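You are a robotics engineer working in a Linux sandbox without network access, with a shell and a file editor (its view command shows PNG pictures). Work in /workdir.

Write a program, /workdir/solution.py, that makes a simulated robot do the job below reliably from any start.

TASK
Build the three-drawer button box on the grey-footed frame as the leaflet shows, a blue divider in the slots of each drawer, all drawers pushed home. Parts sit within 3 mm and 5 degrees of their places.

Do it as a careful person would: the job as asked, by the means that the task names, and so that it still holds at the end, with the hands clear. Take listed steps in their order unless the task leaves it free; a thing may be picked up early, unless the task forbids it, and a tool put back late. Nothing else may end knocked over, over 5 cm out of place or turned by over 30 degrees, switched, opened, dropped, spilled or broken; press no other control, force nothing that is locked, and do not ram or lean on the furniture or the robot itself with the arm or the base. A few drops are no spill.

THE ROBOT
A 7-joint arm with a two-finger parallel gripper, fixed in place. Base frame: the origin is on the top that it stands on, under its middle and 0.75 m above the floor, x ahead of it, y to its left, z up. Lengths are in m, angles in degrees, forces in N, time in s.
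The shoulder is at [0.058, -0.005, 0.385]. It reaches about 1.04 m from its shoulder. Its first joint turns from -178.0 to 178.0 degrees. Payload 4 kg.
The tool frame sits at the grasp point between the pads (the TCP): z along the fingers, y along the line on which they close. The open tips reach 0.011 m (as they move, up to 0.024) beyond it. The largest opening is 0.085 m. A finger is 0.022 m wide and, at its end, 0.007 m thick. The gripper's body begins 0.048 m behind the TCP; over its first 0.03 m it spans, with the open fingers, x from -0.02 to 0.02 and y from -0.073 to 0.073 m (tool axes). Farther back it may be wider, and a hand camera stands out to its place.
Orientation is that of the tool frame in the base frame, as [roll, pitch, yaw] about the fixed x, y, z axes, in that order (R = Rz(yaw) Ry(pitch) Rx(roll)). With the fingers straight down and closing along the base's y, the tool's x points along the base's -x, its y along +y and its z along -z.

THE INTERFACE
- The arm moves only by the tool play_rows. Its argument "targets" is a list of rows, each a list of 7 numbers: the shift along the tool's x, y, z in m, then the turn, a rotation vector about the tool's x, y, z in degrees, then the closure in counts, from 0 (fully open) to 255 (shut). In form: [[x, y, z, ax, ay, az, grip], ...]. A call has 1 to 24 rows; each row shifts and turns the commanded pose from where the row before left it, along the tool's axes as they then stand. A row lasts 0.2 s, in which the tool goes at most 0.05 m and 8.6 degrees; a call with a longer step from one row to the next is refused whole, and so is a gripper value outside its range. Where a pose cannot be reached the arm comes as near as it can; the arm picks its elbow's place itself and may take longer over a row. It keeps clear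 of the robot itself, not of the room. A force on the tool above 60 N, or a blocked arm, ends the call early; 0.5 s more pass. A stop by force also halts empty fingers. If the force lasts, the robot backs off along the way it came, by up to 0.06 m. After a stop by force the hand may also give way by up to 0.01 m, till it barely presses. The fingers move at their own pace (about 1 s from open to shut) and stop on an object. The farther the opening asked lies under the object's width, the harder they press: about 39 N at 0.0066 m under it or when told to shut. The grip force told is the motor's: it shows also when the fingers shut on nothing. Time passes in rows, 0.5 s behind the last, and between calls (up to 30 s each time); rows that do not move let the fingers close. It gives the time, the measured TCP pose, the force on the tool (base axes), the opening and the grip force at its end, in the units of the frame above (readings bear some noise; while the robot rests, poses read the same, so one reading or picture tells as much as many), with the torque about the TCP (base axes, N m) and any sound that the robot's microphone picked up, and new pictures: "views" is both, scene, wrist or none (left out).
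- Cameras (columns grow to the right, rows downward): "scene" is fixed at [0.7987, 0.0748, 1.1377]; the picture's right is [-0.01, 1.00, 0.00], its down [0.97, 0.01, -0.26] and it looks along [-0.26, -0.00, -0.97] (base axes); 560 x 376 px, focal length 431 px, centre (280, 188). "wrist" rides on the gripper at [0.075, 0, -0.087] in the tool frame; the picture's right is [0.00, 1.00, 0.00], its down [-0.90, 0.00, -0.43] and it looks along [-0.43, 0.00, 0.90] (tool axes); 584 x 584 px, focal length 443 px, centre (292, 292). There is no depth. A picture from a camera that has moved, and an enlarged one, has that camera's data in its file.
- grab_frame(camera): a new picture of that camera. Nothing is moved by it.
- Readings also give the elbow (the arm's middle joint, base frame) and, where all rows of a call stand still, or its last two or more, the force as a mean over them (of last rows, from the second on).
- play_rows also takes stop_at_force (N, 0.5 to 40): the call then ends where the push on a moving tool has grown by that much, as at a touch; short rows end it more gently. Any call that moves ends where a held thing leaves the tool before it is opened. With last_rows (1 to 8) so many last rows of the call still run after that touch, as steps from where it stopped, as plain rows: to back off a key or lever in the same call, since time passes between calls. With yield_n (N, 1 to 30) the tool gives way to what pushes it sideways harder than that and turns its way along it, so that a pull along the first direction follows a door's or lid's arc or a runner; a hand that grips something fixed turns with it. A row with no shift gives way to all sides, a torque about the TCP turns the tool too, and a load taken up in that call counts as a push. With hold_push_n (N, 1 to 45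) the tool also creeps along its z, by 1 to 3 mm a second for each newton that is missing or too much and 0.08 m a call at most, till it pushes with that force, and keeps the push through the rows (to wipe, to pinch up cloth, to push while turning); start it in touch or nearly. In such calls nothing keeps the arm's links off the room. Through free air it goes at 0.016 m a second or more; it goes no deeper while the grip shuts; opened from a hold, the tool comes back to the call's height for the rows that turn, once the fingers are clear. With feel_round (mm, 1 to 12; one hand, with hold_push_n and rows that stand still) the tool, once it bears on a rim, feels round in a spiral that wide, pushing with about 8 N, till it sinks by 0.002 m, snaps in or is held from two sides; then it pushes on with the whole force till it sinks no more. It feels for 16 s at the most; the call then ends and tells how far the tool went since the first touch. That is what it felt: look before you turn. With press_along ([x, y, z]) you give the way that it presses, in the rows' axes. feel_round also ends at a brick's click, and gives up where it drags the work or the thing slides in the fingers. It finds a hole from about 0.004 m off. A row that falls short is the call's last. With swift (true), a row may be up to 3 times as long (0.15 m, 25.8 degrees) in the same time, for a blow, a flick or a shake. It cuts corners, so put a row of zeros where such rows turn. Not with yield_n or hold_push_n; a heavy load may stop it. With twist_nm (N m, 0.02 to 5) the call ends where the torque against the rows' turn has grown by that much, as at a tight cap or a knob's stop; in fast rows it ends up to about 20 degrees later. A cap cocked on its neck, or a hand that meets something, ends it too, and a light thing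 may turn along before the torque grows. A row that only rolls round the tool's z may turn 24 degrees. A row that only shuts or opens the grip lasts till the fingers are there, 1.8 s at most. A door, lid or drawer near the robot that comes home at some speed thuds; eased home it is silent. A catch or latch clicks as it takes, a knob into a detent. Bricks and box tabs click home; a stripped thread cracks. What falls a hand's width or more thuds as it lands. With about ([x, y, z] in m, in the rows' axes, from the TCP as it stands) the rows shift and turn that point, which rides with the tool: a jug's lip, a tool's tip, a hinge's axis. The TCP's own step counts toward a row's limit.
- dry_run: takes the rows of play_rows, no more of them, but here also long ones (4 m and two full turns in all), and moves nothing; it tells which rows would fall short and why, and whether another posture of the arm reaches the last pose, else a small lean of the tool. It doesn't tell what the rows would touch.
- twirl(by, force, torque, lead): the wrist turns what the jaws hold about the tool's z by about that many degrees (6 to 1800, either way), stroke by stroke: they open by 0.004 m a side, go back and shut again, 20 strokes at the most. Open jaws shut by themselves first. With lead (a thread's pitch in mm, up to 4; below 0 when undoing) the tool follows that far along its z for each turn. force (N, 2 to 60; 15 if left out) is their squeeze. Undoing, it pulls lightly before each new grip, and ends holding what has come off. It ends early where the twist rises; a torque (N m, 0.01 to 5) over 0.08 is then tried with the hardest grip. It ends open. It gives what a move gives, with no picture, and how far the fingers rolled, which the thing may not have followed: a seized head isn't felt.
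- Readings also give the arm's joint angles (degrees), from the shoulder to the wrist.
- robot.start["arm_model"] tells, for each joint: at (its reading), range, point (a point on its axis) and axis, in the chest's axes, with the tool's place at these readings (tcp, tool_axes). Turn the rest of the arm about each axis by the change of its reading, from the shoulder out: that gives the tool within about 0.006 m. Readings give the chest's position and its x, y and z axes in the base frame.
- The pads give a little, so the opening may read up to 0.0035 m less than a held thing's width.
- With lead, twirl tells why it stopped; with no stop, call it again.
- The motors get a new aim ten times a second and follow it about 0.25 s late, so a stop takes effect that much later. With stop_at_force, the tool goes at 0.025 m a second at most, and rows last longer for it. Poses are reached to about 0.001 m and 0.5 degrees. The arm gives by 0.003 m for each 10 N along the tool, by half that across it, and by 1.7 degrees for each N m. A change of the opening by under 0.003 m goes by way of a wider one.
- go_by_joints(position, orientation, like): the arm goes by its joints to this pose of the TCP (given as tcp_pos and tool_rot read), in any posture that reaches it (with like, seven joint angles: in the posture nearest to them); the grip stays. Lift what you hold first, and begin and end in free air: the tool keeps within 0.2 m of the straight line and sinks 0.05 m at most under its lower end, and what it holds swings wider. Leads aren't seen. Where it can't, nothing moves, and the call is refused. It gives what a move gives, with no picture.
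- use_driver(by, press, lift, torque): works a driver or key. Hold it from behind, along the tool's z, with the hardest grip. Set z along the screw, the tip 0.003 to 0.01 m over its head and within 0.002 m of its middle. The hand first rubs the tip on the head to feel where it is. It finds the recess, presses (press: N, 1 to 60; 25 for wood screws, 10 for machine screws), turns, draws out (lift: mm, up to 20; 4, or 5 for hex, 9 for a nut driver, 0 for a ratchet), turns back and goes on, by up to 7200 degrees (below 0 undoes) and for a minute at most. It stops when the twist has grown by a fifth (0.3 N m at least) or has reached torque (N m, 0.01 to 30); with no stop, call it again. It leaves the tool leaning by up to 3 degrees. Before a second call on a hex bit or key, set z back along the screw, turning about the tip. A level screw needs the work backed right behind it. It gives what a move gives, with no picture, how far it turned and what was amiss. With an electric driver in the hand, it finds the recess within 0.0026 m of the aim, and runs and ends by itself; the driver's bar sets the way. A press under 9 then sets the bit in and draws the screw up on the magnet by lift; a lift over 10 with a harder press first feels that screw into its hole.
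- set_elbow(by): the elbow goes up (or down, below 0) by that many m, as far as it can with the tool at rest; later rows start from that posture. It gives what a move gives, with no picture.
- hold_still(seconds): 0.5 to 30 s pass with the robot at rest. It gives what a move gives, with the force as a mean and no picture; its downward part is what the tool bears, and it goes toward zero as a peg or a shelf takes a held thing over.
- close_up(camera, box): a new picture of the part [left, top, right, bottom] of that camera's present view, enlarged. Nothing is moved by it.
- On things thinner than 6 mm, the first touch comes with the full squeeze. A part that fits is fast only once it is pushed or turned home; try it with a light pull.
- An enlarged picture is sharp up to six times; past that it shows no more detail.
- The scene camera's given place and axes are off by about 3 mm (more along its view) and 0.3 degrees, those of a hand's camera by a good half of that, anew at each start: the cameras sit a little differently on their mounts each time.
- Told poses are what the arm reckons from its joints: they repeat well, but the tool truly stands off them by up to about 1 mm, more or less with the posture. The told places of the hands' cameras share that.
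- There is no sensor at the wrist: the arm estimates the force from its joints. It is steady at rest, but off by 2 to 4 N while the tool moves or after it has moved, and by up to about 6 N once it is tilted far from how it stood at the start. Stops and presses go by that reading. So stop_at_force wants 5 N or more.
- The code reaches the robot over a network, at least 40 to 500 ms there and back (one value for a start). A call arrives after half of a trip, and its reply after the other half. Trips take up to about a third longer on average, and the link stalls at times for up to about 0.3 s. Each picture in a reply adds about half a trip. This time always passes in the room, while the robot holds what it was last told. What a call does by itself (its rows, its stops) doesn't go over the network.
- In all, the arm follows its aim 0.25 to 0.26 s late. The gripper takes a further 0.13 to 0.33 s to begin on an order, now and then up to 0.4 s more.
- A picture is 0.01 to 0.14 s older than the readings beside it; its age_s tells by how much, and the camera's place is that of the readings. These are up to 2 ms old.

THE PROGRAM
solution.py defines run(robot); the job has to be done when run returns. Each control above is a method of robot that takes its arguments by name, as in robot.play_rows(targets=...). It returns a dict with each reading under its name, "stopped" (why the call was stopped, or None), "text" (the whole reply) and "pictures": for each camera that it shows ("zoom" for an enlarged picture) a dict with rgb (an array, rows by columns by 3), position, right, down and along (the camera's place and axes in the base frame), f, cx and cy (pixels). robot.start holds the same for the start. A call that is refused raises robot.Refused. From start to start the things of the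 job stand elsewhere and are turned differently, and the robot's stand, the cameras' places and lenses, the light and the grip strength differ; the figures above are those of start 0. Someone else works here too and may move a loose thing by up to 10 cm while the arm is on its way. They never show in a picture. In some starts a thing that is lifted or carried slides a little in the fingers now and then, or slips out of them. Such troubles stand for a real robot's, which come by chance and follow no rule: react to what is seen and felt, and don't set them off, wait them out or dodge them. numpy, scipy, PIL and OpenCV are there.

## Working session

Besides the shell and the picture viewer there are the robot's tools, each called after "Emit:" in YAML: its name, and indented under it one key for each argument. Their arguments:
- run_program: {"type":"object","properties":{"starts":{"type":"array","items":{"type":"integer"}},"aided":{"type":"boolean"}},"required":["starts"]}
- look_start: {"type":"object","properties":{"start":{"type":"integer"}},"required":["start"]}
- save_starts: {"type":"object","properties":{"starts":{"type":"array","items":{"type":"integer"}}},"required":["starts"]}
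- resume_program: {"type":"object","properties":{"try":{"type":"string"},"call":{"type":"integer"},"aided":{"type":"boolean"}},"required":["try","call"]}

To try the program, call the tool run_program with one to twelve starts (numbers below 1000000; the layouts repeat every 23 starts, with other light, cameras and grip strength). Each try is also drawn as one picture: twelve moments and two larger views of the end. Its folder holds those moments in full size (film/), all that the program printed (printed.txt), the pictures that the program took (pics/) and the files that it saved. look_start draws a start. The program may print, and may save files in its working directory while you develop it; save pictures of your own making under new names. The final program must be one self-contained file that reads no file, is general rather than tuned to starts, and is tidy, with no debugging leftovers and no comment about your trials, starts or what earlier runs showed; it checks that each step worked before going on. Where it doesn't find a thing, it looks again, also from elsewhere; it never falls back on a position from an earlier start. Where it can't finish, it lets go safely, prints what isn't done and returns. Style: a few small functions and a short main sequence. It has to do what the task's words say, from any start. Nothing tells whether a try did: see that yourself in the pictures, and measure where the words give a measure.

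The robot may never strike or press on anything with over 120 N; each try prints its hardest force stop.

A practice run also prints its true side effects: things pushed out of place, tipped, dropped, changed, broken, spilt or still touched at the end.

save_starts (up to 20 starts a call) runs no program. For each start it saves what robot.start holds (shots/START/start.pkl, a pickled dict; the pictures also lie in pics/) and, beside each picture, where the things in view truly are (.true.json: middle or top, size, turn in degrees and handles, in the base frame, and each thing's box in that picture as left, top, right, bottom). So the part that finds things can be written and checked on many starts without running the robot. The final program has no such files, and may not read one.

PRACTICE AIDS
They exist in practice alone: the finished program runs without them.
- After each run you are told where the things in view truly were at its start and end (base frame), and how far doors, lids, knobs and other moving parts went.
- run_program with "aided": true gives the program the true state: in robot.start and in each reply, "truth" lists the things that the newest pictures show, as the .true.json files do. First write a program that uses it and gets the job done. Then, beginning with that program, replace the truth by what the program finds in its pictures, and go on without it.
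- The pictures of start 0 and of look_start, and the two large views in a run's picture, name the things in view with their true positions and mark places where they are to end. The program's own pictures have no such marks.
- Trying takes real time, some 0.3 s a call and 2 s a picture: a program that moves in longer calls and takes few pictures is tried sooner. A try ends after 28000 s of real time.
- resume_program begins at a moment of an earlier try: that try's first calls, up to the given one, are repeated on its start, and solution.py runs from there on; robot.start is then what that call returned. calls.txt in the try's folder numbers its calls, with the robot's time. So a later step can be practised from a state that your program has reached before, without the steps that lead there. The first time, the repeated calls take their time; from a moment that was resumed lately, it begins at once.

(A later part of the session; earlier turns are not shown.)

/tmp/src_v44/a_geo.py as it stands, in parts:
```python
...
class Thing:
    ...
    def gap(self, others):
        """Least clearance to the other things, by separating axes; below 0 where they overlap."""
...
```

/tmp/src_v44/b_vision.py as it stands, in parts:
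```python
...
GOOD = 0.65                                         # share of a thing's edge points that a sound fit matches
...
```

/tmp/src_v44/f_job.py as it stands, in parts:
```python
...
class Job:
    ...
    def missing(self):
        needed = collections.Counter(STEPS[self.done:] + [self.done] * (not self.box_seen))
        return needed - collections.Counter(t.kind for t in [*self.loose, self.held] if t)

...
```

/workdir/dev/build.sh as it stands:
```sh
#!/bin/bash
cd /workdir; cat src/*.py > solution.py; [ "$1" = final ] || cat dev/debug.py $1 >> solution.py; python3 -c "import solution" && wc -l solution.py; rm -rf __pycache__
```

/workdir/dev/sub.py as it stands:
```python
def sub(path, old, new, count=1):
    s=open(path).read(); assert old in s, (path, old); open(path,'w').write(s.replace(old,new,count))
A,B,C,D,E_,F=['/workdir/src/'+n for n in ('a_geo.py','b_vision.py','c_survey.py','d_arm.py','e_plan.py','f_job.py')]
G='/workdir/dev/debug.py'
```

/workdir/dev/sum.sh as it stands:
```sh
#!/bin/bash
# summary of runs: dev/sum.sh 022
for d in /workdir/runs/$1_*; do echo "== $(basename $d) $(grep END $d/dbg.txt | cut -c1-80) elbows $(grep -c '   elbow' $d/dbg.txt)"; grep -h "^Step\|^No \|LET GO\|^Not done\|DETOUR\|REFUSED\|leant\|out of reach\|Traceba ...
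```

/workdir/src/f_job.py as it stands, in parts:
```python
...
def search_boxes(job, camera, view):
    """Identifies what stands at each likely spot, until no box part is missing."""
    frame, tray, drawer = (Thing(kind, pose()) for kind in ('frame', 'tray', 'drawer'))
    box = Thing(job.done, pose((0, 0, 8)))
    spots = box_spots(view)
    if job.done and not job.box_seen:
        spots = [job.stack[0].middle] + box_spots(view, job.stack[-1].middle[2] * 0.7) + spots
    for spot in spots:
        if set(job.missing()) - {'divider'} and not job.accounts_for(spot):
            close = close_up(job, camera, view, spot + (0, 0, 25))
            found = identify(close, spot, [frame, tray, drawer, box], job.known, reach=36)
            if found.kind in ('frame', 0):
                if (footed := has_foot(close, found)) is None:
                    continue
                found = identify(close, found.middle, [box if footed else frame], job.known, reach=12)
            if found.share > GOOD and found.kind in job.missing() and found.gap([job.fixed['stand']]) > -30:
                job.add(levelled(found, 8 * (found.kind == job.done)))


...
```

```bash
cd /workdir && dev/sum.sh 045; cat > dev/ends.py <<'EOF'
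import sys, glob
from PIL import Image, ImageDraw
fs = sorted(glob.glob(f'/workdir/runs/{sys.argv[1]}_*/film.png'))
cols = 3; W, H = 600, 400
im = Image.new('RGB', (cols*W, ((len(fs)+cols-1)//cols)*H))
for i, f in enumerate(fs):
    c = Image.open(f).convert('RGB').crop((20,600,620,1000)); ImageDraw.Draw(c).text((5,385), f.split('/')[-2], fill=(255,0,0))
    im.paste(c, (i%cols*W, i//cols*H))
im.save(sys.argv[2])
EOF
python3 dev/ends.py 045 /tmp/m141.png
```

```text
== 045_start60 [ 572.5 c258] END real 649 done 9 elbows 3
== 045_start61 [ 629.6 c314] END real 755 done 9 elbows 7
Step 6: the frame has moved in the fingers
[ 388.1 c196] fetch drawer [814.2 356.3  -3.1] yaw 47.27 tilt -0.07,-0.06 at [-31.   56.5  46.3] down [ 0.3  0.4 -0.9] roll 0 w 3 dip 0 cost 8.2 DETOUR to [508. 165.   0.] yaw 0.00 tilt 0.00,0.00
Step 7: the drawer has moved in the fingers
== 045_start62 [ 514.3 c288] END real 653 done 9 elbows 8
Step 1: stopped in row 7: the held thing left the tool
Step 6: the frame did not go home
== 045_start63 [ 559.2 c305] END real 700 done 9 elbows 5
Step 3: the frame did not go home
Step 7: the drawer has moved in the fingers
Step 9: the tray has moved in the fingers
== 045_start64 [ 664.9 c299] END real 739 done 9 elbows 7
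Step 4: the drawer has moved in the fingers
Step 9: stopped in row 1: the held thing left the tool
== 045_start65 [ 794.3 c385] END real 918 done 9 elbows 9
[ 193.8 c97] fetch drawer [805.9 240.8  -0.2] yaw 125.10 tilt -0.04,0.01 at [53.5  3.6 46. ] down [ 0.2  0.1 -1. ] roll 0 w 3 dip 0 cost 9.7 DETOUR to [515. 124.   0.] yaw 90.00 tilt 0.00,0.00
Step 4: stopped in row 1: the held thing left the tool
[ 277.3 c128] fetch drawer [678.7  59.1   0. ] yaw 118.43 tilt 0.00,0.00 at [ 37.  -56.5  44. ] down [-0. -0. -1.] roll 0 w 3 dip 0 cost 7.2 DETOUR to [549.  12.   0.] yaw -90.00 tilt 0.00,0.00
Step 4: stopped in row 9: the held thing left the tool
[ 471.2 c224] fetch drawer [460.5 692.2   0. ] yaw -83.96 tilt -0.00,0.00 at [31.  56.5 46.3] down [-0.1  0.5 -0.9] roll 0 w 3 dip 0 cost 12.3 DETOUR to [453.6 245.6   0. ] yaw 135.00 tilt 0.00,0.00
Step 7: the drawer is not where it was
Step 7: the drawer has moved in the fingers
Step 7: the drawer has moved in the fingers
Step 9: stopped in row 6: the held thing left the tool
== 045_start66 [ 510.3 c272] END real 616 done 9 elbows 3
Step 3: the fingers did not close on the frame as they should
== 045_start67 [ 459.5 c264] END real 579 done 9 elbows 5
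Step 2: the divider lies otherwise than it seemed
== 045_start68 [ 455.9 c251] END real 599 done 9 elbows 3
== 045_start69 [ 475.8 c265] END real 582 done 9 elbows 4
Step 1: the drawer is not where it was
== 045_start70 [ 623.9 c316] END real 728 done 9 elbows 5
[   1.6 c2] REFUSED go_by_joints it found no way there; nothing moved
Step 5: the divider has moved in the fingers
Step 5: the part has slipped out
[ 381.0 c199] fetch drawer [901.1 -58.9  -0.6] yaw 72.03 tilt 0.06,-0.13 at [-53.5   7.   46.3] down [ 0.5 -0.2 -0.9] roll 0 w 3 dip 0 cost 6.8 DETOUR to [ 515. -116.    0.] yaw 90.00 tilt 0.00,0.00
Step 7: the drawer is not where it was
[ 400.8 c208] fetch drawer [ 866.9 -128.7    0. ] yaw 71.49 tilt 0.00,0.00 at [53.5  7.  46.3] down [ 0.5 -0.2 -0.9] roll 0 w 3 dip 0 cost 6.6 DETOUR to [ 524. -107.    0.] yaw 0.00 tilt 0.00,0.00
Step 7: the drawer did not go home
== 045_start71 [ 655.6 c366] END real 759 done 9 elbows 12
[   1.1 c2] REFUSED go_by_joints it found no way there; nothing moved
Step 2: the divider has moved in the fingers
Step 2: the divider is not where it was
Step 7: stopped in row 8: the held thing left the tool
[ 487.6 c273] fetch divider [454.9 236.8   2.8] yaw -163.18 tilt -57.29,-0.09 at [-20.3   0.   19. ] down [-0. -0. -1.] roll 0 w 38 dip 0 cost 11.1 DETOUR to [576.1 292.7  23.1] yaw -127.31 tilt -57.30,0.01
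[ 526.7 c293] fetch divider [576.1 292.7  23.1] yaw -127.31 tilt -57.30,0.01 at [ 0.  0. 53.] down [ 0.5  0.5 -0.7] roll 0 w 3 dip 16 cost 10.1 DETOUR to [508. 156.   0.] yaw 0.00 tilt 0.00,0.00
```

View /tmp/m141.png

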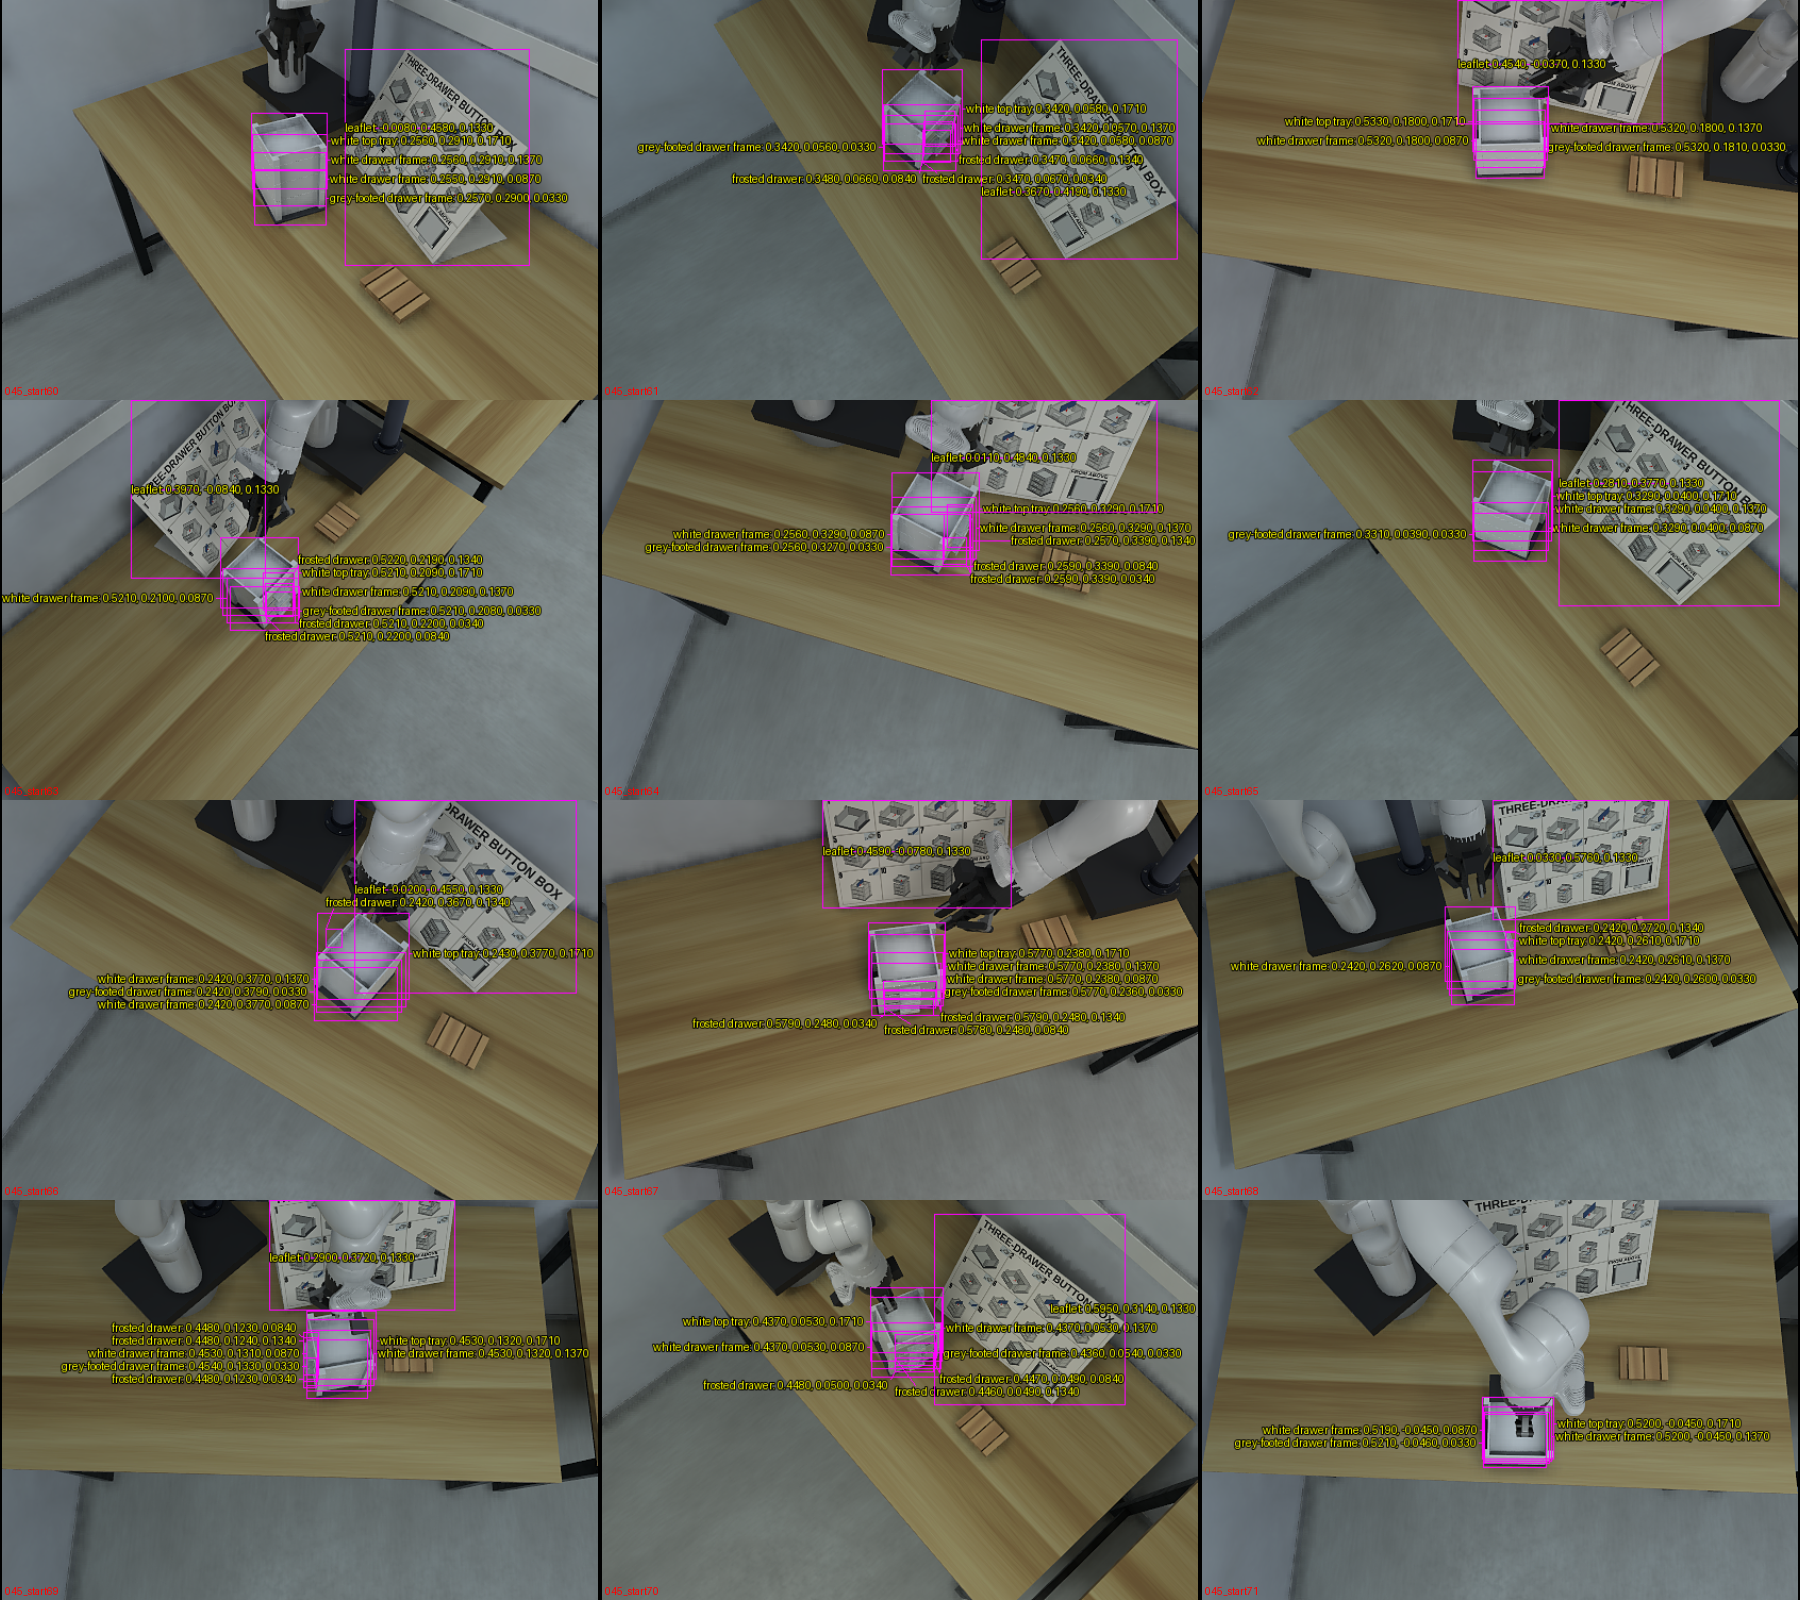

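```bash
cd /workdir && for s in 60 64 65 66 70 71; do echo == $s; grep -h "confirm error\|drawn_out" runs/045_start$s/dbg.txt | cut -c1-120; done
```

```text
== 60
[ 107.2 c43]    confirm error drawer 1.0 [-0.7 -0.2  0.5] [-0.  -0.   0.1]
[ 170.5 c71]    confirm error divider 0.8 [-0.6  0.  -0.1] [ 0.  -0.   0.3]
[ 170.5 c71]    drawn_out -0.2 -0.2
[ 225.7 c99]    confirm error frame 0.2 [ 0.  -0.   0.1] [ 0.  -0.  -0.1]
[ 286.9 c126]    confirm error drawer 0.9 [-0.9 -0.  -0.2] [-0.   0.1  0. ]
[ 341.1 c151]    confirm error divider 0.4 [ 0.1 -0.3 -0.1] [-0.  0.  0.]
[ 341.1 c151]    drawn_out 0.0 0.0
[ 392.6 c176]    confirm error frame 0.8 [-0.1  0.6 -0.4] [-0.   0.  -0.1]
[ 450.5 c201]    confirm error drawer 0.9 [-0.8 -0.2  0.3] [-0. -0.  0.]
[ 505.1 c226]    confirm error divider 0.5 [-0.  -0.4 -0.1] [-0.  -0.1  0.1]
[ 505.1 c226]    drawn_out 0.1 0.1
[ 568.5 c256]    confirm error tray 0.9 [0.7 0.1 0.4] [ 0.  -0.1  0.1]
== 64
[ 103.7 c42]    confirm error drawer 0.5 [-0.3 -0.1 -0.2] [-0.  0. -0.]
[ 160.0 c67]    confirm error divider 0.4 [ 0.2 -0.1 -0.1] [ 0.  -0.  -0.1]
[ 160.0 c67]    drawn_out 0.4 0.4
[ 207.1 c90]    confirm error frame 0.4 [ 0.2  0.1 -0. ] [-0.1 -0.   0.1]
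[ 349.6 c150]    confirm error drawer 0.9 [-0.7 -0.3  0.1] [-0.   0.   0.1]
[ 411.7 c179]    confirm error divider 0.6 [ 0.5  0.1 -0.1] [-0. -0.  0.]
[ 411.7 c179]    drawn_out 0.2 0.2
[ 455.5 c201]    confirm error frame 0.5 [-0.  -0.3  0.1] [ 0.1 -0.  -0.1]
[ 512.5 c226]    confirm error drawer 2.7 [-1.  -1.6  0.8] [0.1 0.1 0.4]
[ 570.9 c253]    confirm error divider 0.5 [ 0.4 -0.  -0.1] [-0. -0.  0.]
[ 570.9 c253]    drawn_out 0.1 0.1
[ 661.1 c297]    confirm error tray 0.5 [-0.1  0.1 -0.2] [ 0.  -0.  -0.2]
== 65
[ 104.0 c46]    confirm error drawer 0.5 [ 0.3 -0.2  0. ] [-0.  -0.   0.1]
[ 152.3 c72]    confirm error divider 0.3 [-0.   0.2 -0.1] [ 0.   0.  -0.2]
[ 152.3 c72]    drawn_out -0.3 -0.3
[ 193.8 c97]    confirm error frame 0.4 [0.  0.3 0.1] [ 0.1 -0.  -0.1]
[ 379.7 c171]    confirm error drawer 0.7 [-0.6 -0.1  0.1] [-0.  -0.   0.1]
[ 428.8 c198]    confirm error divider 0.8 [-0.1 -0.7 -0.1] [ 0.  -0.  -0.3]
[ 428.8 c198]    drawn_out 0.1 0.1
[ 471.2 c224]    confirm error frame 0.8 [-0.2 -0.5 -0.3] [ 0.1 -0.   0. ]
[ 665.4 c314]    confirm error drawer 0.6 [-0.5 -0.1  0.1] [ 0.  -0.   0.1]
[ 715.0 c341]    confirm error divider 0.5 [-0.1 -0.5 -0. ] [-0.  0. -0.]
[ 715.0 c341]    drawn_out -0.2 -0.2
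[ 791.5 c383]    confirm error tray 0.7 [ 0.3  0.3 -0. ] [-0.   0.  -0.1]
== 66
[  83.1 c39]    confirm error drawer 0.6 [-0.4 -0.2  0.3] [ 0. -0.  0.]
[ 129.4 c64]    confirm error divider 0.4 [ 0.1  0.3 -0.1] [ 0.  -0.1 -0.2]
[ 129.4 c64]    drawn_out -0.1 -0.1
[ 195.7 c103]    confirm error frame 0.5 [ 0.1  0.3 -0.2] [ 0.   0.  -0.1]
[ 258.9 c135]    confirm error drawer 0.7 [-0.3 -0.3  0.5] [ 0. -0. -0.]
[ 304.1 c159]    confirm error divider 0.6 [-0.1  0.5 -0.1] [0.  0.1 0.1]
[ 304.1 c159]    drawn_out 0.2 0.2
[ 351.4 c187]    confirm error frame 0.4 [ 0.1 -0.1 -0. ] [-0.   0.  -0.1]
[ 406.6 c216]    confirm error drawer 1.0 [ 0.9 -0.1  0.1] [-0.  -0.   0.1]
[ 460.4 c244]    confirm error divider 0.6 [-0.2 -0.5 -0.1] [0.  0.1 0.1]
[ 460.4 c244]    drawn_out -0.3 -0.3
[ 507.3 c270]    confirm error tray 0.6 [0.4 0.3 0.2] [ 0. -0. -0.]
== 70
[  89.6 c42]    confirm error drawer 0.7 [-0.3 -0.3  0.1] [-0.   0.  -0.2]
[ 145.0 c71]    confirm error divider 0.3 [ 0.   0.3 -0.1] [ 0.  -0.1 -0. ]
[ 145.0 c71]    drawn_out 0.7 0.7
[ 188.1 c96]    confirm error frame 1.2 [-0.4 -1.   0.2] [-0.1  0.1 -0.1]
[ 241.8 c123]    confirm error drawer 0.7 [ 0.1 -0.4  0.3] [-0.  -0.   0.1]
[ 339.1 c174]    confirm error divider 0.6 [ 0.4 -0.4 -0.1] [-0.  -0.1  0.1]
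[ 339.1 c174]    drawn_out 0.1 0.1
[ 381.0 c199]    confirm error frame 0.9 [-0.5 -0.6 -0.2] [ 0.  -0.1 -0. ]
[ 527.8 c263]    confirm error drawer 0.7 [-0.6  0.1 -0.3] [-0.  0. -0.]
[ 579.3 c290]    confirm error divider 0.5 [-0.3 -0.2 -0.2] [0.  0.1 0.2]
[ 579.3 c290]    drawn_out -0.3 -0.3
[ 620.8 c314]    confirm error tray 1.0 [ 0.8 -0.4  0.2] [-0. -0.  0.]
== 71
[  84.4 c45]    confirm error drawer 0.5 [-0.3 -0.1  0.1] [-0.  -0.1  0.1]
[ 182.2 c98]    confirm error divider 0.5 [ 0.3  0.2 -0.1] [ 0.  -0.1  0.1]
[ 182.2 c98]    drawn_out -0.0 -0.0
[ 222.6 c125]    confirm error frame 0.3 [ 0.1 -0.2 -0.2] [ 0. -0. -0.]
[ 280.4 c158]    confirm error drawer 0.3 [ 0.   0.1 -0. ] [0.  0.  0.1]
[ 328.7 c186]    confirm error divider 0.5 [-0.4  0.1 -0.1] [-0.   0.   0.1]
[ 328.7 c186]    drawn_out -0.1 -0.1
[ 369.3 c213]    confirm error frame 0.7 [-0.4  0.2  0. ] [ 0.1 -0.   0.2]
[ 487.6 c273]    confirm error drawer 1.0 [-0.8  0.  -0. ] [ 0.  -0.  -0.1]
[ 607.4 c336]    confirm error divider 0.4 [ 0.1  0.4 -0.1] [ 0.  -0.  -0.1]
[ 607.4 c336]    drawn_out -0.1 -0.1
[ 653.0 c364]    confirm error tray 0.5 [ 0.1 -0.   0.3] [ 0.   0.  -0.2]
```

```bash
cd /workdir && grep -n "" runs/045_start65/dbg.txt | sed -n '/attempt 3 drawer/,/attempt 4/p' | grep -v "elbow\|refresh" | cut -c1-210 | head -90
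```

```text
83:[ 193.8 c97] attempt 3 drawer
84:[ 193.8 c97] fetch drawer [805.9 240.8  -0.2] yaw 125.10 tilt -0.04,0.01 at [53.5  3.6 46. ] down [ 0.2  0.1 -1. ] roll 0 w 3 dip 0 cost 9.7 joints [  1.4  27.5 -17.8 131.6  20.9  23.4  34.4] DETOUR to [515.
85:[ 230.2 c100]    v27 sight drawer share 0.90 n 372 d [-0.3  3.1 -0. ] [0.13, 0.12, 0.09] [803.6 238.7  -0.2] yaw 125.20 tilt -0.16,0.14
86:[ 230.2 c100]    fetch error drawer 3.2 [-0.3  3.1 -0. ] [0.1 0.1 0.1]
87:[ 235.0 c102]    ease 42 left [ 0.1 -0.1  0.6] [-0.   0.3 -0.2] F [-2.2, 1.1, -1.0]
88:[ 237.3 c104]    v28 fetch drawer share 0.89 n 183 d [ 0. -0.  0.] [-0.35, 0.0, -0.17] [803.7 238.6   0.2] yaw 125.15 tilt -0.47,0.04
89:[ 237.3 c104]    v28 fetch drawer share 0.92 n 181 d [ 0.1 -0.   0.2] [-0.13, -0.14, 0.03] [803.7 238.6   0.1] yaw 125.09 tilt -0.59,0.18
90:[ 238.9 c105] set_down w 2.9
91:[ 249.9 c108]    ease 117 left [-1.8 -1.  -0.6] [ 0.2 -0.   0.1] F [-0.9, 1.0, 1.6]
92:[ 249.9 c108] let_go [515. 124.   0.] yaw 90.00 tilt 0.00,0.00 joints [ 30.9  51.5   8.1 113.3   1.5   2.  -28.1] ideal [ 25.8  51.6   0.  112.3   0.    2.5 -25.8]
93:[ 251.1 c109] attempt 3 drawer
94:[ 251.1 c109] fetch drawer [515. 124.   0.] yaw 90.00 tilt 0.00,0.00 at [ 27.  -56.5  52.3] down [ 0.   0.5 -0.9] roll 0 w 3 dip 0 cost 5.7 joints [ 30.9  51.7   8.1 113.4   1.5   1.6 -28.1]
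95:[ 261.4 c113]    v29 sight drawer share 0.89 n 435 d [ 1.6 -1.6 -0.5] [0.01, -0.31, 0.1] [516.6 125.6  -0.5] yaw 90.10 tilt 0.31,0.01
97:[ 261.4 c113]    fetch error drawer 2.5 [ 1.6 -1.6 -0.5] [ 0.  -0.3  0.1]
98:[ 266.0 c115]    ease 29 left [-0.4  0.6 -0.2] [-0.2 -0.   0. ] F [-0.4, 1.8, -0.7]
99:[ 268.3 c117]    v30 fetch drawer share 0.97 n 182 d [ 0.   0.1 -0. ] [-0.18, -0.0, -0.03] [516.9 125.7  -0.5] yaw 90.12 tilt 0.31,-0.03
100:[ 268.3 c117]    v30 fetch drawer share 0.94 n 182 d [ 0.1  0.  -0.2] [0.03, -0.11, -0.01] [516.9 125.6  -0.5] yaw 90.12 tilt 0.42,-0.06
101:[ 269.9 c118] insert drawer pull 30 misses 0 w 0.0 joints [  0.2  57.3   1.3  92.5 -50.4  42.4 -47.7]
102:[ 271.0 c119]    STOP stopped in row 1: the held thing left the tool; the commande [0.4, 1.9, -0.9] [0.5746, 0.1519, 0.0746] [0.1, 57.2, 1.2, 92.5, -50.4, 42.4, -47.7]
103:Step 4: stopped in row 1: the held thing left the tool; the commanded pose is now the measured one
104:[ 271.0 c119] recover put_back False w 0.0
105:[ 273.2 c121] attempt 3 drawer
106:[ 273.2 c121] survey {'drawer': 1}
107:[ 277.3 c125]    v32 identify 3 share 0.87 surplus 37 blue 0.00 n 87 [680.6 728.    8. ] yaw 85.60 tilt 0.00,0.22
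108:[ 277.3 c126]    v33 identify frame share 0.37 surplus -28 blue 0.00 n 370 [379.4 466.    0.6] yaw 48.70 tilt -0.11,-0.06
109:[ 277.3 c126]    v33 has_foot True
110:[ 277.3 c126]    v33 identify 3 share 0.35 surplus -30 blue 0.00 n 340 [396.5 468.7   9.5] yaw -131.99 tilt -0.19,0.12
111:[ 277.3 c127]    v34 identify frame share 0.00 surplus -inf blue 0.00 n 0 [916. 924.   0.] yaw 0.00 tilt 0.00,0.00
112:[ 277.3 c127]    v34 has_foot None
113:[ 277.3 c128]    v35 identify drawer share 0.81 surplus 13 blue 0.00 n 36 [460.5 692.2  -0.1] yaw -83.96 tilt -0.00,-0.00
114:[ 277.3 c128] fetch drawer [678.7  59.1   0. ] yaw 118.43 tilt 0.00,0.00 at [ 37.  -56.5  44. ] down [-0. -0. -1.] roll 0 w 3 dip 0 cost 7.2 joints [  3.2  42.4   6.3  91.2 -43.   56.1 -60.7] DETOUR to [549
115:[ 307.6 c131]    v36 sight drawer share 0.91 n 372 d [ 2.  -5.5 -0.4] [-0.11, -0.26, -0.03] [682.5  63.5  -0.4] yaw 118.40 tilt 0.26,-0.11
116:[ 307.6 c131]    fetch error drawer 5.9 [ 2.  -5.5 -0.4] [-0.1 -0.3 -0. ]
117:[ 312.5 c133]    ease 40 left [-0.6 -0.3 -0.5] [0.  0.2 0.4] F [-0.2, 2.2, -0.7]
118:[ 314.6 c135]    v37 fetch drawer share 0.89 n 196 d [0.  0.3 0. ] [0.04, 0.0, -0.15] [683.4  63.5  -0.3] yaw 118.95 tilt 0.26,-0.15
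119:[ 314.6 c135]    v37 fetch drawer share 0.87 n 196 d [ 0.  -0.1  0.2] [-0.03, 0.08, 0.07] [683.4  63.4  -0.4] yaw 118.89 tilt 0.18,-0.11
120:[ 316.2 c136] set_down w 2.9
121:[ 318.7 c137]    STOP stopped in row 9: the held thing left the tool; the commande [-1.3, 0.5, -2.3] [0.6524, 0.083, 0.0701] [11.5, 60.7, 7.2, 71.8, -8.4, 48.3, -21.9]
122:Step 4: stopped in row 9: the held thing left the tool; the commanded pose is now the measured one
123:[ 318.7 c137] recover put_back False w 0.0
124:[ 321.1 c139] attempt 3 drawer
125:[ 321.1 c139] survey {'drawer': 1}
126:[ 325.2 c143]    v39 identify drawer share 0.85 surplus 72 blue 0.00 n 206 [515.7 129.3  -0.7] yaw 90.40 tilt 0.09,0.20
127:[ 325.2 c143] fetch drawer [515.7 129.3   0. ] yaw 90.40 tilt 0.00,0.00 at [ 27.  -56.5  52.3] down [-0.   0.5 -0.9] roll 0 w 3 dip 0 cost 5.7 joints [ 11.8  49.2   8.2  67.5  -6.9  64.  -22.9]
128:[ 334.8 c147]    v40 sight drawer share 0.88 n 437 d [ 0.9 -0.9 -0.2] [-0.04, -0.35, 0.06] [516.6 130.2  -0.2] yaw 90.46 tilt 0.35,-0.04
129:[ 334.8 c147]    fetch error drawer 1.5 [ 0.9 -0.9 -0.2] [-0.  -0.4  0.1]
130:[ 339.2 c149]    ease 30 left [-0.1  0.2 -0.4] [-0.4  0.  -0.2] F [-1.1, 2.0, -1.3]
131:[ 341.5 c151]    v41 fetch drawer share 0.94 n 152 d [0. 0. 0.] [-0.38, -0.0, -0.23] [516.6 130.1  -0.5] yaw 90.49 tilt 0.35,-0.13
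132:[ 341.5 c151]    v41 fetch drawer share 0.95 n 150 d [ 0.2  0.  -0.1] [-0.02, -0.03, 0.0] [516.6 129.9  -0.5] yaw 90.50 tilt 0.38,-0.11
133:[ 343.1 c152] insert drawer pull 30 misses 0 w 2.9 joints [  0.3  57.2   0.6  92.9 -50.7  41.8 -47.6]
134:[ 354.6 c158]    v42 in_hand drawer share 0.93 n 148 d [-0.1  0.2  0.3] [0.62, -0.2, -0.1] SLID 
135:[ 354.6 c158]    v42 sight frame share 0.86 n 133 d [0.4 0.2 0.3] [0.07, -0.05, -0.01] [328.   39.3  57.7] yaw -108.97 tilt 0.18,-0.08
136:[ 359.1 c161]    v43 in_hand drawer share 1.00 n 148 d [ 0. -0.  0.] [-0.09, -0.0, -0.01]  
137:[ 373.3 c166]    ease 61 left [ 0.2 -0.2 -1. ] [0.3 0.2 0.3] F [-3.3, 0.4, 0.0]
138:[ 374.1 c167]    v44 in_hand drawer share 0.98 n 137 d [ 0. -0.  0.] [0.1, 0.0, -0.09]  
139:[ 374.1 c167]    insert error drawer 1.3 [-0.5  0.3 -0.1] [ 0.  -0.2  0.4]
140:[ 374.1 c167] let_go [327.5  40.   61.6] yaw -108.54 tilt 0.37,-0.07 joints [ 29.8  42.9  -7.4 132.3  38.3  37.3  -2.4] ideal [ 36.   42.5   0.  131.7   0.   31.   35.2]
141:[ 379.7 c171]    v45 sight drawer share 0.87 n 315 d [-0.4  0.2  0.3] [0.01, 0.14, -0.15] [327.8  40.3  61.9] yaw -108.70 tilt 0.23,-0.06
143:[ 379.7 c171]    confirm error drawer 0.7 [-0.6 -0.1  0.1] [-0.  -0.   0.1]
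144:[ 379.7 c171] attempt 4 divider
```

```bash
cd /workdir && cat runs/04[0-9]_*/dbg.txt runs/03[4-9]_*/printed.txt runs/04[0-3]_*/printed.txt 2>/dev/null | grep -E "identify (frame|drawer|tray|[0-9]) share" | awk '{for(i=1;i<=NF;i++){if($i=="share")s=$(i+1); if($i=="surplus")u=$(i+1)}; if(s>0.65 && u<75) print u, $0}' | sort -n | cut -c1-150
```

```text
6 [ 496.7 c239]    v53 identify drawer share 0.73 surplus 6 blue 0.00 n 22 [380.5 448.6   0. ] yaw 135.85 tilt 0.00,-0.01
13 [ 277.3 c128]    v35 identify drawer share 0.81 surplus 13 blue 0.00 n 36 [460.5 692.2  -0.1] yaw -83.96 tilt -0.00,-0.00
15 [1804.6 c727]    v151 identify frame share 0.66 surplus 15 blue 0.00 n 332 [-86.6 148.8   0. ] yaw 0.17 tilt -0.12,-0.41
24 [ 393.9 c231]    v53 identify frame share 0.69 surplus 24 blue 0.00 n 101 [1144.8  855.8    0.2] yaw -111.20 tilt -0.01,0.09
29 [   6.4 c10]    v8 identify frame share 0.88 surplus 29 blue 0.00 n 74 [226.4  79.5  -0.2] yaw 75.67 tilt -0.15,0.01
29 [   6.4 c10]    v8 identify frame share 0.88 surplus 29 blue 0.00 n 74 [226.5  79.4  -0.2] yaw 75.76 tilt -0.15,0.02
31 [ 112.9 c56]    v20 identify 0 share 0.73 surplus 31 blue 0.00 n 106 [ 621.6 -178.     7.4] yaw 121.26 tilt -0.01,-0.00
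32 [ 393.9 c230]    v52 identify frame share 0.83 surplus 32 blue 0.00 n 82 [910.2 944.9   0. ] yaw 73.37 tilt 0.00,0.10
34 [ 112.9 c56]    v20 identify 0 share 0.77 surplus 34 blue 0.00 n 103 [ 623.3 -180.9    8. ] yaw 121.27 tilt 0.00,-0.03
37 [ 277.3 c125]    v32 identify 3 share 0.87 surplus 37 blue 0.00 n 87 [680.6 728.    8. ] yaw 85.60 tilt 0.00,0.22
43 [ 496.7 c238]    v52 identify 6 share 1.00 surplus 43 blue 0.00 n 78 [571.5 645.2   8. ] yaw 112.25 tilt -0.00,-0.03
48 [   8.9 c10]    v8 identify 0 share 0.80 surplus 48 blue 0.00 n 186 [206.   80.    6.7] yaw 101.90 tilt 0.07,-0.03
49 [   8.9 c10]    v8 identify 0 share 0.81 surplus 49 blue 0.00 n 186 [206.   79.9   6.7] yaw 101.91 tilt 0.07,-0.02
49 [   8.9 c10]    v8 identify 0 share 0.81 surplus 49 blue 0.00 n 186 [206.   79.9   6.7] yaw 101.91 tilt 0.07,-0.02
49 [  10.0 c11]    v9 identify frame share 0.86 surplus 49 blue 0.00 n 125 [218.3 -50.   -0.2] yaw 42.61 tilt -0.15,0.09
51 [ 496.7 c238]    v52 identify frame share 1.00 surplus 51 blue 0.00 n 92 [568.5 642.   -0. ] yaw 112.25 tilt 0.00,-0.19
55 [  10.0 c11]    v9 identify frame share 0.91 surplus 55 blue 0.00 n 125 [218.  -49.4  -0.3] yaw 42.20 tilt -0.20,0.19
65 [  10.9 c12]    v7 identify frame share 0.80 surplus 65 blue 0.00 n 193 [232.7 -51.3   2.3] yaw 61.92 tilt -0.16,0.04
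69 [   9.1 c10]    v8 identify frame share 0.80 surplus 69 blue 0.00 n 208 [197.4  79.5  -0.3] yaw 102.02 tilt 0.20,0.08
72 [   9.1 c10]    v8 identify frame share 0.81 surplus 72 blue 0.00 n 208 [197.4  79.5  -0.5] yaw 102.03 tilt 0.21,0.05
72 [ 325.2 c143]    v39 identify drawer share 0.85 surplus 72 blue 0.00 n 206 [515.7 129.3  -0.7] yaw 90.40 tilt 0.09,0.20
72 [ 426.2 c242]    v64 identify drawer share 0.66 surplus 72 blue 0.00 n 375 [737.6 202.1  -1. ] yaw 56.25 tilt 0.27,0.02
```

```bash
cd /workdir && for s in 62 63 66 67 70; do echo "=== $s"; grep -B9 -A2 "did not go home\|did not close\|lies otherwise" runs/045_start$s/dbg.txt | cut -c1-220; done
```

```text
=== 62
[ 315.9 c172]    v43 fetch frame share 0.91 n 127 d [-0.3  0.1  0.4] [-0.18, -0.04, -0.15] [658.8 386.8  -0.1] yaw -176.41 tilt -0.33,0.01
[ 317.4 c173] insert frame pull 0 misses 0 w 4.0 joints [ 29.2  70.8 -16.5  51.5  18.1  59.7  49.5]
[ 329.2 c179]    v44 in_hand frame share 0.85 n 126 d [-0.1 -0.   1.2] [0.56, 0.16, 0.01] SLID 
[ 329.2 c179]    v44 sight frame share 0.99 n 158 d [0.  0.1 0.2] [0.01, 0.02, 0.1] [531.9 179.8  57.5] yaw 9.87 tilt -0.14,-0.13
[ 333.0 c182]    v45 in_hand frame share 0.84 n 126 d [ 0. -0.  0.] [0.05, 0.0, -0.01]  
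[ 338.8 c186]    STOP stopped in row 7: the force on the tool changed by as much a [0.1, 0.6, 2.8] [0.5893, 0.1896, 0.1516] [30.6, 50.4, 20.6, 80.1, -20.2, 53.5, -84.8]
[ 338.8 c186]    ease 14 left [ 0.2  0.1 -4.4] [-0.1  0.4  0.2] F [0.1, 0.6, 2.8]
[ 339.5 c187]    v46 in_hand frame share 0.86 n 126 d [0. 0. 0.] [-0.05, 0.0, 0.0]  
[ 339.5 c187]    insert error frame 3.8 [0.  0.1 3.3] [ 0.4 -0.1  0.2]
Step 6: the frame did not go home
[ 339.5 c187] recover put_back False w 4.0
[ 341.2 c188] attempt 5 frame
=== 63
[ 140.0 c71] insert frame pull 0 misses 0 w 4.1 joints [ 44.1  66.4   4.4  59.4  -5.3  54.8 -42.9]
[ 148.2 c76]    v23 in_hand frame share 0.99 n 120 d [0. 0. 0.] [0.29, -0.0, 0.03]  
[ 148.2 c76]    v23 sight base share 0.88 n 205 d [-0.5  0.8 -0.1] [0.04, 0.58, 0.06] [521.2 209.5   7.3] yaw -178.84 tilt -0.52,0.04
[ 152.3 c79]    v24 in_hand frame share 0.70 n 120 d [-0.  -0.   0.5] [-0.38, 0.81, -0.15] SLID 
[ 152.3 c79]    v24 refresh base share 0.82 n 76 d [0.1 0.1 0. ] [-0.01, -0.03, -0.01] [521.1 209.4   7.3] yaw -178.86 tilt -0.49,0.03
[ 157.6 c83]    STOP stopped in row 5: the force on the tool changed by as much a [-0.6, 3.1, 0.7] [0.4626, 0.2091, 0.1041] [17.3, 46.3, -16.6, 104.2, 24.5, 33.7, 41.4]
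[ 157.6 c83]    ease 14 left [-0.3 -0.1 -8.2] [-0.1  0.3  0.1] F [-0.6, 3.1, 0.7]
[ 158.4 c84]    v25 in_hand frame share 0.76 n 120 d [-0.1 -0.   0.8] [0.03, 0.02, 0.04] SLID 
[ 158.4 c84]    insert error frame 6.8 [-0.3  0.2  6.4] [ 0.3 -0.1  0.1]
Step 3: the frame did not go home
[ 158.4 c84] recover put_back False w 4.1
[ 159.9 c85] attempt 2 frame
=== 66
[ 129.4 c64]    v20 refresh drawer share 0.91 n 183 d [-0.5  1.   0.1] [-0.01, -0.05, 0.03] [240.3 376.3  12. ] yaw -10.38 tilt -0.11,0.02
[ 129.4 c64]    v20 refresh base share 0.90 n 299 d [-0.3  1.4 -0.1] [0.05, -0.01, -0.08] [241.  377.    7.9] yaw -10.40 tilt -0.17,0.09
[ 129.4 c64]    confirm error divider 0.4 [ 0.1  0.3 -0.1] [ 0.  -0.1 -0.2]
[ 129.4 c64]    drawn_out -0.1 -0.1
[ 129.4 c64] attempt 2 frame
[ 129.4 c64] fetch frame [443.2 136.3   0. ] yaw 68.31 tilt 0.00,0.00 at [ 0.  58.5 40. ] down [ 0. -0. -1.] roll 0 w 3 dip 0 cost 1.1 joints [ 80.2  34.8   3.  113.5  -3.1  32.2   4.5]
[ 137.2 c68]    v21 sight frame share 0.95 n 315 d [-1.6 -1.7  0.1] [0.01, -0.11, 0.06] [444.2 134.2   0.1] yaw 68.37 tilt 0.11,0.01
[ 137.2 c68]    fetch error frame 2.5 [-1.6 -1.7  0.1] [ 0.  -0.1  0.1]
[ 142.6 c70]    ease 54 left [ 0.2 -0.4  0.1] [ 0.  -0.1 -0.1] F [-0.4, -1.0, -2.0]
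Step 3: the fingers did not close on the frame as they should
[ 144.3 c71] recover put_back False w 0.0
[ 146.7 c73] attempt 2 frame
=== 67
[  74.5 c37]    v15 sight drawer share 0.80 n 327 d [0.6 0.6 0. ] [-0.11, 0.15, -0.0] [577.9 239.7  11.4] yaw 172.63 tilt -0.16,-0.05
[  74.5 c37]    v15 free drawer share 0.80 surplus 104 mid [579.  248.6  32.9] up [-0.0, -0.0, 1.0]
[  74.5 c37]    v15 fallen drawer share 0.80 surplus 104 blue 0.00 mid [579.  248.6  32.9] low 11.1 up [-0.0, -0.0, 1.0]
[  74.5 c37]    v15 refresh base share 0.92 n 298 d [ 0.3  0.3 -0.1] [0.01, -0.02, 0.15] [577.  238.6   7.4] yaw 172.61 tilt 0.03,0.02
[  74.5 c37]    confirm error drawer 0.9 [-0.8 -0.2  0. ] [-0. -0.  0.]
[  74.5 c37] attempt 1 divider
[  74.5 c37] fetch divider [236.1 193.2   6. ] yaw 0.02 tilt 0.00,0.00 at [ 0.   3.6 43. ] down [ 0.  -0.3 -1. ] roll 0 w 3 dip 0 cost 3.4 joints [ 35.4  54.9  20.5  77.  -21.7  51.6 -17. ]
[  83.5 c41]    v16 sight divider share 0.99 n 173 d [ 9.   8.5 -0.6] [0.05, 0.03, -0.03] [245.1 201.7   5.4] yaw -0.01 tilt -0.03,0.05
[  83.5 c41]    fetch error divider 12.4 [ 9.   8.5 -0.6] [ 0.1  0.  -0. ]
Step 2: the divider lies otherwise than it seemed
[  83.5 c41] recover put_back False w 18.0
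[  85.0 c42] attempt 1 divider
=== 70
[ 465.2 c233]    v55 fetch drawer share 0.86 n 156 d [-0.   0.1 -0. ] [-0.06, 0.0, -0.11] [ 525.1 -106.1    0.2] yaw 0.21 tilt -0.15,-0.36
[ 465.2 c233]    v55 fetch drawer share 0.84 n 175 d [-0.2 -0.1 -0.1] [-0.1, 0.16, 0.04] [ 525.1 -106.1    0.3] yaw 0.18 tilt 0.01,-0.46
[ 467.0 c234] insert drawer pull 30 misses 0 w 2.7 joints [-20.8  49.8  -0.2 104.1   1.4  26.3  19.4]
[ 473.4 c237]    v56 in_hand drawer share 0.95 n 152 d [-0. -0.  0.] [-0.14, -0.0, 0.04]  
[ 473.4 c237]    v56 sight frame share 1.00 n 116 d [ 0.3  0.4 -0.4] [0.0, -0.09, -0.04] [439.1  51.7 107.8] yaw 72.87 tilt 0.17,-0.21
[ 478.1 c240]    v57 in_hand drawer share 0.97 n 152 d [-0.  0.  0.] [-0.01, -0.0, -0.01]  
[ 492.9 c245]    ease 65 left [-0.1 -0.3 -4. ] [ 0.1 -0.3 -0.1] F [-2.2, -2.7, 4.2]
[ 493.8 c246]    v58 in_hand drawer share 0.77 n 152 d [ 0.1  0.  -0.1] [0.12, -1.03, -0.07] SLID 
[ 493.8 c246]    insert error drawer 3.5 [0.1 0.6 2.7] [ 0.   0.7 -0. ]
Step 7: the drawer did not go home
[ 493.8 c246] recover put_back False w 2.7
[ 496.7 c247] attempt 6 drawer
```

```bash
cd /workdir && grep -A16 "did not close" runs/045_start66/dbg.txt | cut -c1-200; echo; grep -A12 "did not go home" runs/045_start63/dbg.txt | cut -c1-200; echo; grep -B6 -A10 "moved in the fingers" runs/045_start65/dbg.txt | cut -c1-200
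```

```text
Step 3: the fingers did not close on the frame as they should
[ 144.3 c71] recover put_back False w 0.0
[ 146.7 c73] attempt 2 frame
[ 146.7 c73] survey {'frame': 1}
[ 150.9 c77]    v23 identify frame share 0.97 surplus 123 blue 0.00 n 235 [449.1  60.7  -0.7] yaw 71.42 tilt 0.05,-0.23
[ 150.9 c77]    v23 has_foot False
[ 150.9 c77]    v23 identify frame share 0.98 surplus 124 blue 0.00 n 235 [449.   60.7  -0.6] yaw 71.42 tilt 0.04,-0.22
[ 150.9 c77] fetch frame [449.   60.7   0. ] yaw 71.42 tilt 0.00,0.00 at [ 0.  58.5 40. ] down [ 0. -0. -1.] roll 0 w 3 dip 0 cost 1.1 joints [ 25.5  28.2   0.6 119.9  -0.8  31.8  44.1]
[ 159.3 c80]    v24 sight frame share 0.91 n 316 d [ 0.2 -0.1  0.1] [-0.07, -0.09, -0.09] [449.2  60.9   0.1] yaw 71.32 tilt 0.09,-0.07
[ 159.3 c80]    fetch error frame 0.4 [ 0.2 -0.1  0.1] [-0.1 -0.1 -0.1]
[ 164.9 c82]    ease 54 left [-0.4  0.   0.1] [ 0.1  0.3 -0.3] F [0.9, -1.3, 0.1]
[ 167.1 c84]    v25 fetch frame share 0.96 n 117 d [0.  0.1 0. ] [-0.22, 0.0, -0.13] [449.7  60.6   0.6] yaw 71.23 tilt 0.09,-0.42
[ 167.1 c84]    v25 fetch frame share 0.99 n 121 d [-0.  -0.   0.7] [0.06, 0.1, 0.04] [449.7  60.7  -0.2] yaw 71.20 tilt 0.20,-0.36
[ 168.8 c85] insert frame pull 0 misses 0 w 2.8 joints [ 12.8  45.2  -0.5 127.1   2.8   7.5  55.1]
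[ 176.3 c89]    elbow [79.7, 40.0, 23.2, 110.3, -27.4, 35.3, -49.1]
[ 178.4 c91]    v26 in_hand frame share 0.98 n 121 d [ 0.  0. -0.] [0.26, 0.0, -0.01]  
[ 178.4 c91]    v26 sight base share 0.92 n 258 d [ 0.4 -0.2 -0.2] [-0.06, -0.08, -0.1] [241.4 376.8   7.7] yaw -10.50 tilt -0.08,0.02

Step 3: the frame did not go home
[ 158.4 c84] recover put_back False w 4.1
[ 159.9 c85] attempt 2 frame
[ 159.9 c85] insert frame pull 0 misses 1 w 4.1 joints [ 16.2  43.6 -18.2 103.9  23.3  36.9  42.5]
[ 163.8 c88]    v26 in_hand frame share 0.91 n 120 d [-0.8  0.1  5.2] [0.06, 1.26, 0.06] SLID 
[ 163.8 c88]    v26 sight base share 0.91 n 207 d [-0.1  0.1  0. ] [0.37, 0.43, 0.03] [521.2 209.3   7.3] yaw -178.82 tilt -0.92,0.41
[ 167.9 c91]    v27 in_hand frame share 0.92 n 120 d [ 0. -0. -0.] [0.07, 0.0, -0.01]  
[ 167.9 c91]    v27 refresh base share 0.74 n 82 d [0.4 0.2 0. ] [-0.01, -0.01, -0.34] [520.9 209.1   7.3] yaw -179.17 tilt -0.92,0.39
[ 173.8 c95]    ease 14 left [-0.2  0.1 -1.6] [ 0.1 -0.1 -0.2] F [1.3, -0.9, 2.2]
[ 174.5 c96]    v28 in_hand frame share 0.92 n 120 d [0. 0. 0.] [0.12, 0.0, -0.03]  
[ 174.5 c96]    insert error frame 0.9 [-0.2  0.2  0.6] [-0.1  0.  -0.2]
[ 174.5 c96] let_go [520.6 209.5  58. ] yaw -178.98 tilt -0.95,0.35 joints [ 19.4  46.3 -15.3 104.3  25.8  33.6  39. ] ideal [ 30.1  45.2   0.  103.9   0.   31.4  61.1]
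[ 180.3 c100]    v29 sight frame share 0.87 n 381 d [-0.1 -0.3 -0.4] [-0.2, -0.46, -0.05] [520.7 209.8  57.6] yaw -179.03 tilt -0.49,0.15

[ 528.7 c248]    fetch error drawer 5.9 [ 0.5 -5.8 -0.4] [-0.1 -0.2 -0.1]
[ 533.0 c250]    ease 30 left [ 0.2 -0.2 -0.2] [-0.2  0.2  0.1] F [-0.7, 1.3, -1.0]
[ 535.3 c252]    v67 fetch drawer share 0.98 n 192 d [-0.   0.1  0. ] [0.01, -0.0, -0.13] [671.6  42.6  -0.6] yaw 134.87 tilt 0.21,-0.24
[ 535.3 c252]    v67 fetch drawer share 0.97 n 191 d [ 0.2  0.1 -0.3] [0.04, -0.23, -0.08] [671.7  42.5  -0.5] yaw 134.93 tilt 0.45,-0.30
[ 536.9 c253] insert drawer pull 4 misses 0 w 2.9 joints [ 11.1  74.4  24.7  42.4 -35.8  79.2 -35.6]
[ 546.5 c258]    v68 in_hand drawer TOO FAR
Step 7: the drawer has moved in the fingers
[ 546.5 c258] recover put_back True w 2.9
[ 548.0 c259] set_down w 2.9
[ 568.9 c265]    ease 238 left [-0.4 -2.3 -5.5] [-0.2 -0.6 -0. ] F [-2.0, 2.3, 4.8]
[ 568.9 c265] let_go [671.4  42.6  -0.4] yaw 134.71 tilt 0.21,-0.08 joints [ 11.9  75.5  25.5  42.9 -36.7  77.3 -35.7] ideal [  4.6  74.9   0.   41.2   0.   73.2 -50.1]
[ 570.7 c266] attempt 6 drawer
[ 570.7 c266] fetch drawer [671.4  42.6  -0.4] yaw 134.71 tilt 0.21,-0.08 at [ 30.4 -56.5  52. ] down [-0.2  0.2 -1. ] roll 0 w 3 dip 0 cost 9.5 joints [ 11.9  75.5  25.5  43.  -36.6  77.2 -35.7]
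[ 576.3 c269]    v69 sight drawer share 0.87 n 434 d [ 1.8 -1.5  0. ] [0.02, -0.1, -0.25] [671.3  44.9  -0.3] yaw 134.45 tilt 0.31,-0.06
[ 576.3 c269]    fetch error drawer 2.7 [ 1.8 -1.5  0. ] [ 0.  -0.1 -0.3]
[ 580.7 c271]    ease 30 left [-0.5  0.8 -0.4] [-0.3  0.1 -0.2] F [-0.7, 1.7, -0.7]
[ 583.0 c273]    v70 fetch drawer share 0.97 n 166 d [ 0. -0.  0.] [-0.27, 0.0, -0.18] [671.2  44.8  -0.4] yaw 134.46 tilt 0.32,-0.07
[ 583.0 c273]    v70 fetch drawer share 0.94 n 160 d [ 0.2  0.1 -0.3] [0.02, 0.23, -0.13] [671.6  44.4  -0.1] yaw 134.59 tilt 0.08,-0.12
[ 584.6 c274] insert drawer pull 4 misses 0 w 2.9 joints [ 11.2  74.7  25.3  41.9 -36.6  79.5 -36. ]
[ 594.2 c279]    v71 in_hand drawer TOO FAR
Step 7: the drawer has moved in the fingers
[ 594.2 c279] recover put_back True w 2.9
[ 595.6 c280] set_down w 2.9
[ 616.5 c286]    ease 238 left [-4.5  1.  -4. ] [-0.3 -0.9  0.2] F [-1.7, 2.2, 3.4]
[ 616.5 c286] let_go [671.3  44.9  -0.3] yaw 134.45 tilt 0.31,-0.06 joints [ 11.   76.1  24.4  41.2 -35.8  77.7 -36.4] ideal [  4.3  75.8   0.   39.4   0.   74.  -50.1]
[ 618.2 c287] attempt 6 drawer
[ 618.2 c287] fetch drawer [671.3  44.9  -0.3] yaw 134.45 tilt 0.31,-0.06 at [ 30.4 -56.5  52. ] down [-0.2  0.2 -1. ] roll 0 w 3 dip 0 cost 9.5 joints [ 11.   76.1  24.4  41.2 -35.8  77.7 -36.5]
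[ 623.7 c290]    v72 sight drawer share 0.87 n 437 d [-2.8 -2.3 -0.1] [-0.02, 0.13, -0.26] [674.9  44.5  -0.5] yaw 134.20 tilt 0.19,-0.08
[ 623.7 c290]    fetch error drawer 4.1 [-2.8 -2.3 -0.1] [-0.   0.1 -0.3]
[ 628.9 c293]    ease 30 left [ 0.1  0.  -0.3] [ 0.1 -0.2 -0.1] F [-2.0, 1.7, 0.4]
[ 631.0 c295]    v73 fetch drawer share 0.96 n 191 d [0.  0.2 0. ] [0.17, 0.0, -0.3] [675.1  44.3  -0.4] yaw 134.34 tilt 0.09,-0.24
```

```bash
cd /workdir && grep -l "fetch base" runs/*/printed.txt runs/*/dbg.txt 2>/dev/null; python3 - <<'EOF'
exec(open('/workdir/dev/sub.py').read())
sub(F, """            if found.share > GOOD and found.kind in job.missing() and found.gap([job.fixed['stand']]) > -30:
""", """            sound = found.share > GOOD and found.surplus > 45 and found.gap(job.fixed.values()) > -30
            if sound and found.kind in job.missing():
""")
EOF
dev/build.sh
```

```text
1694 solution.py
```

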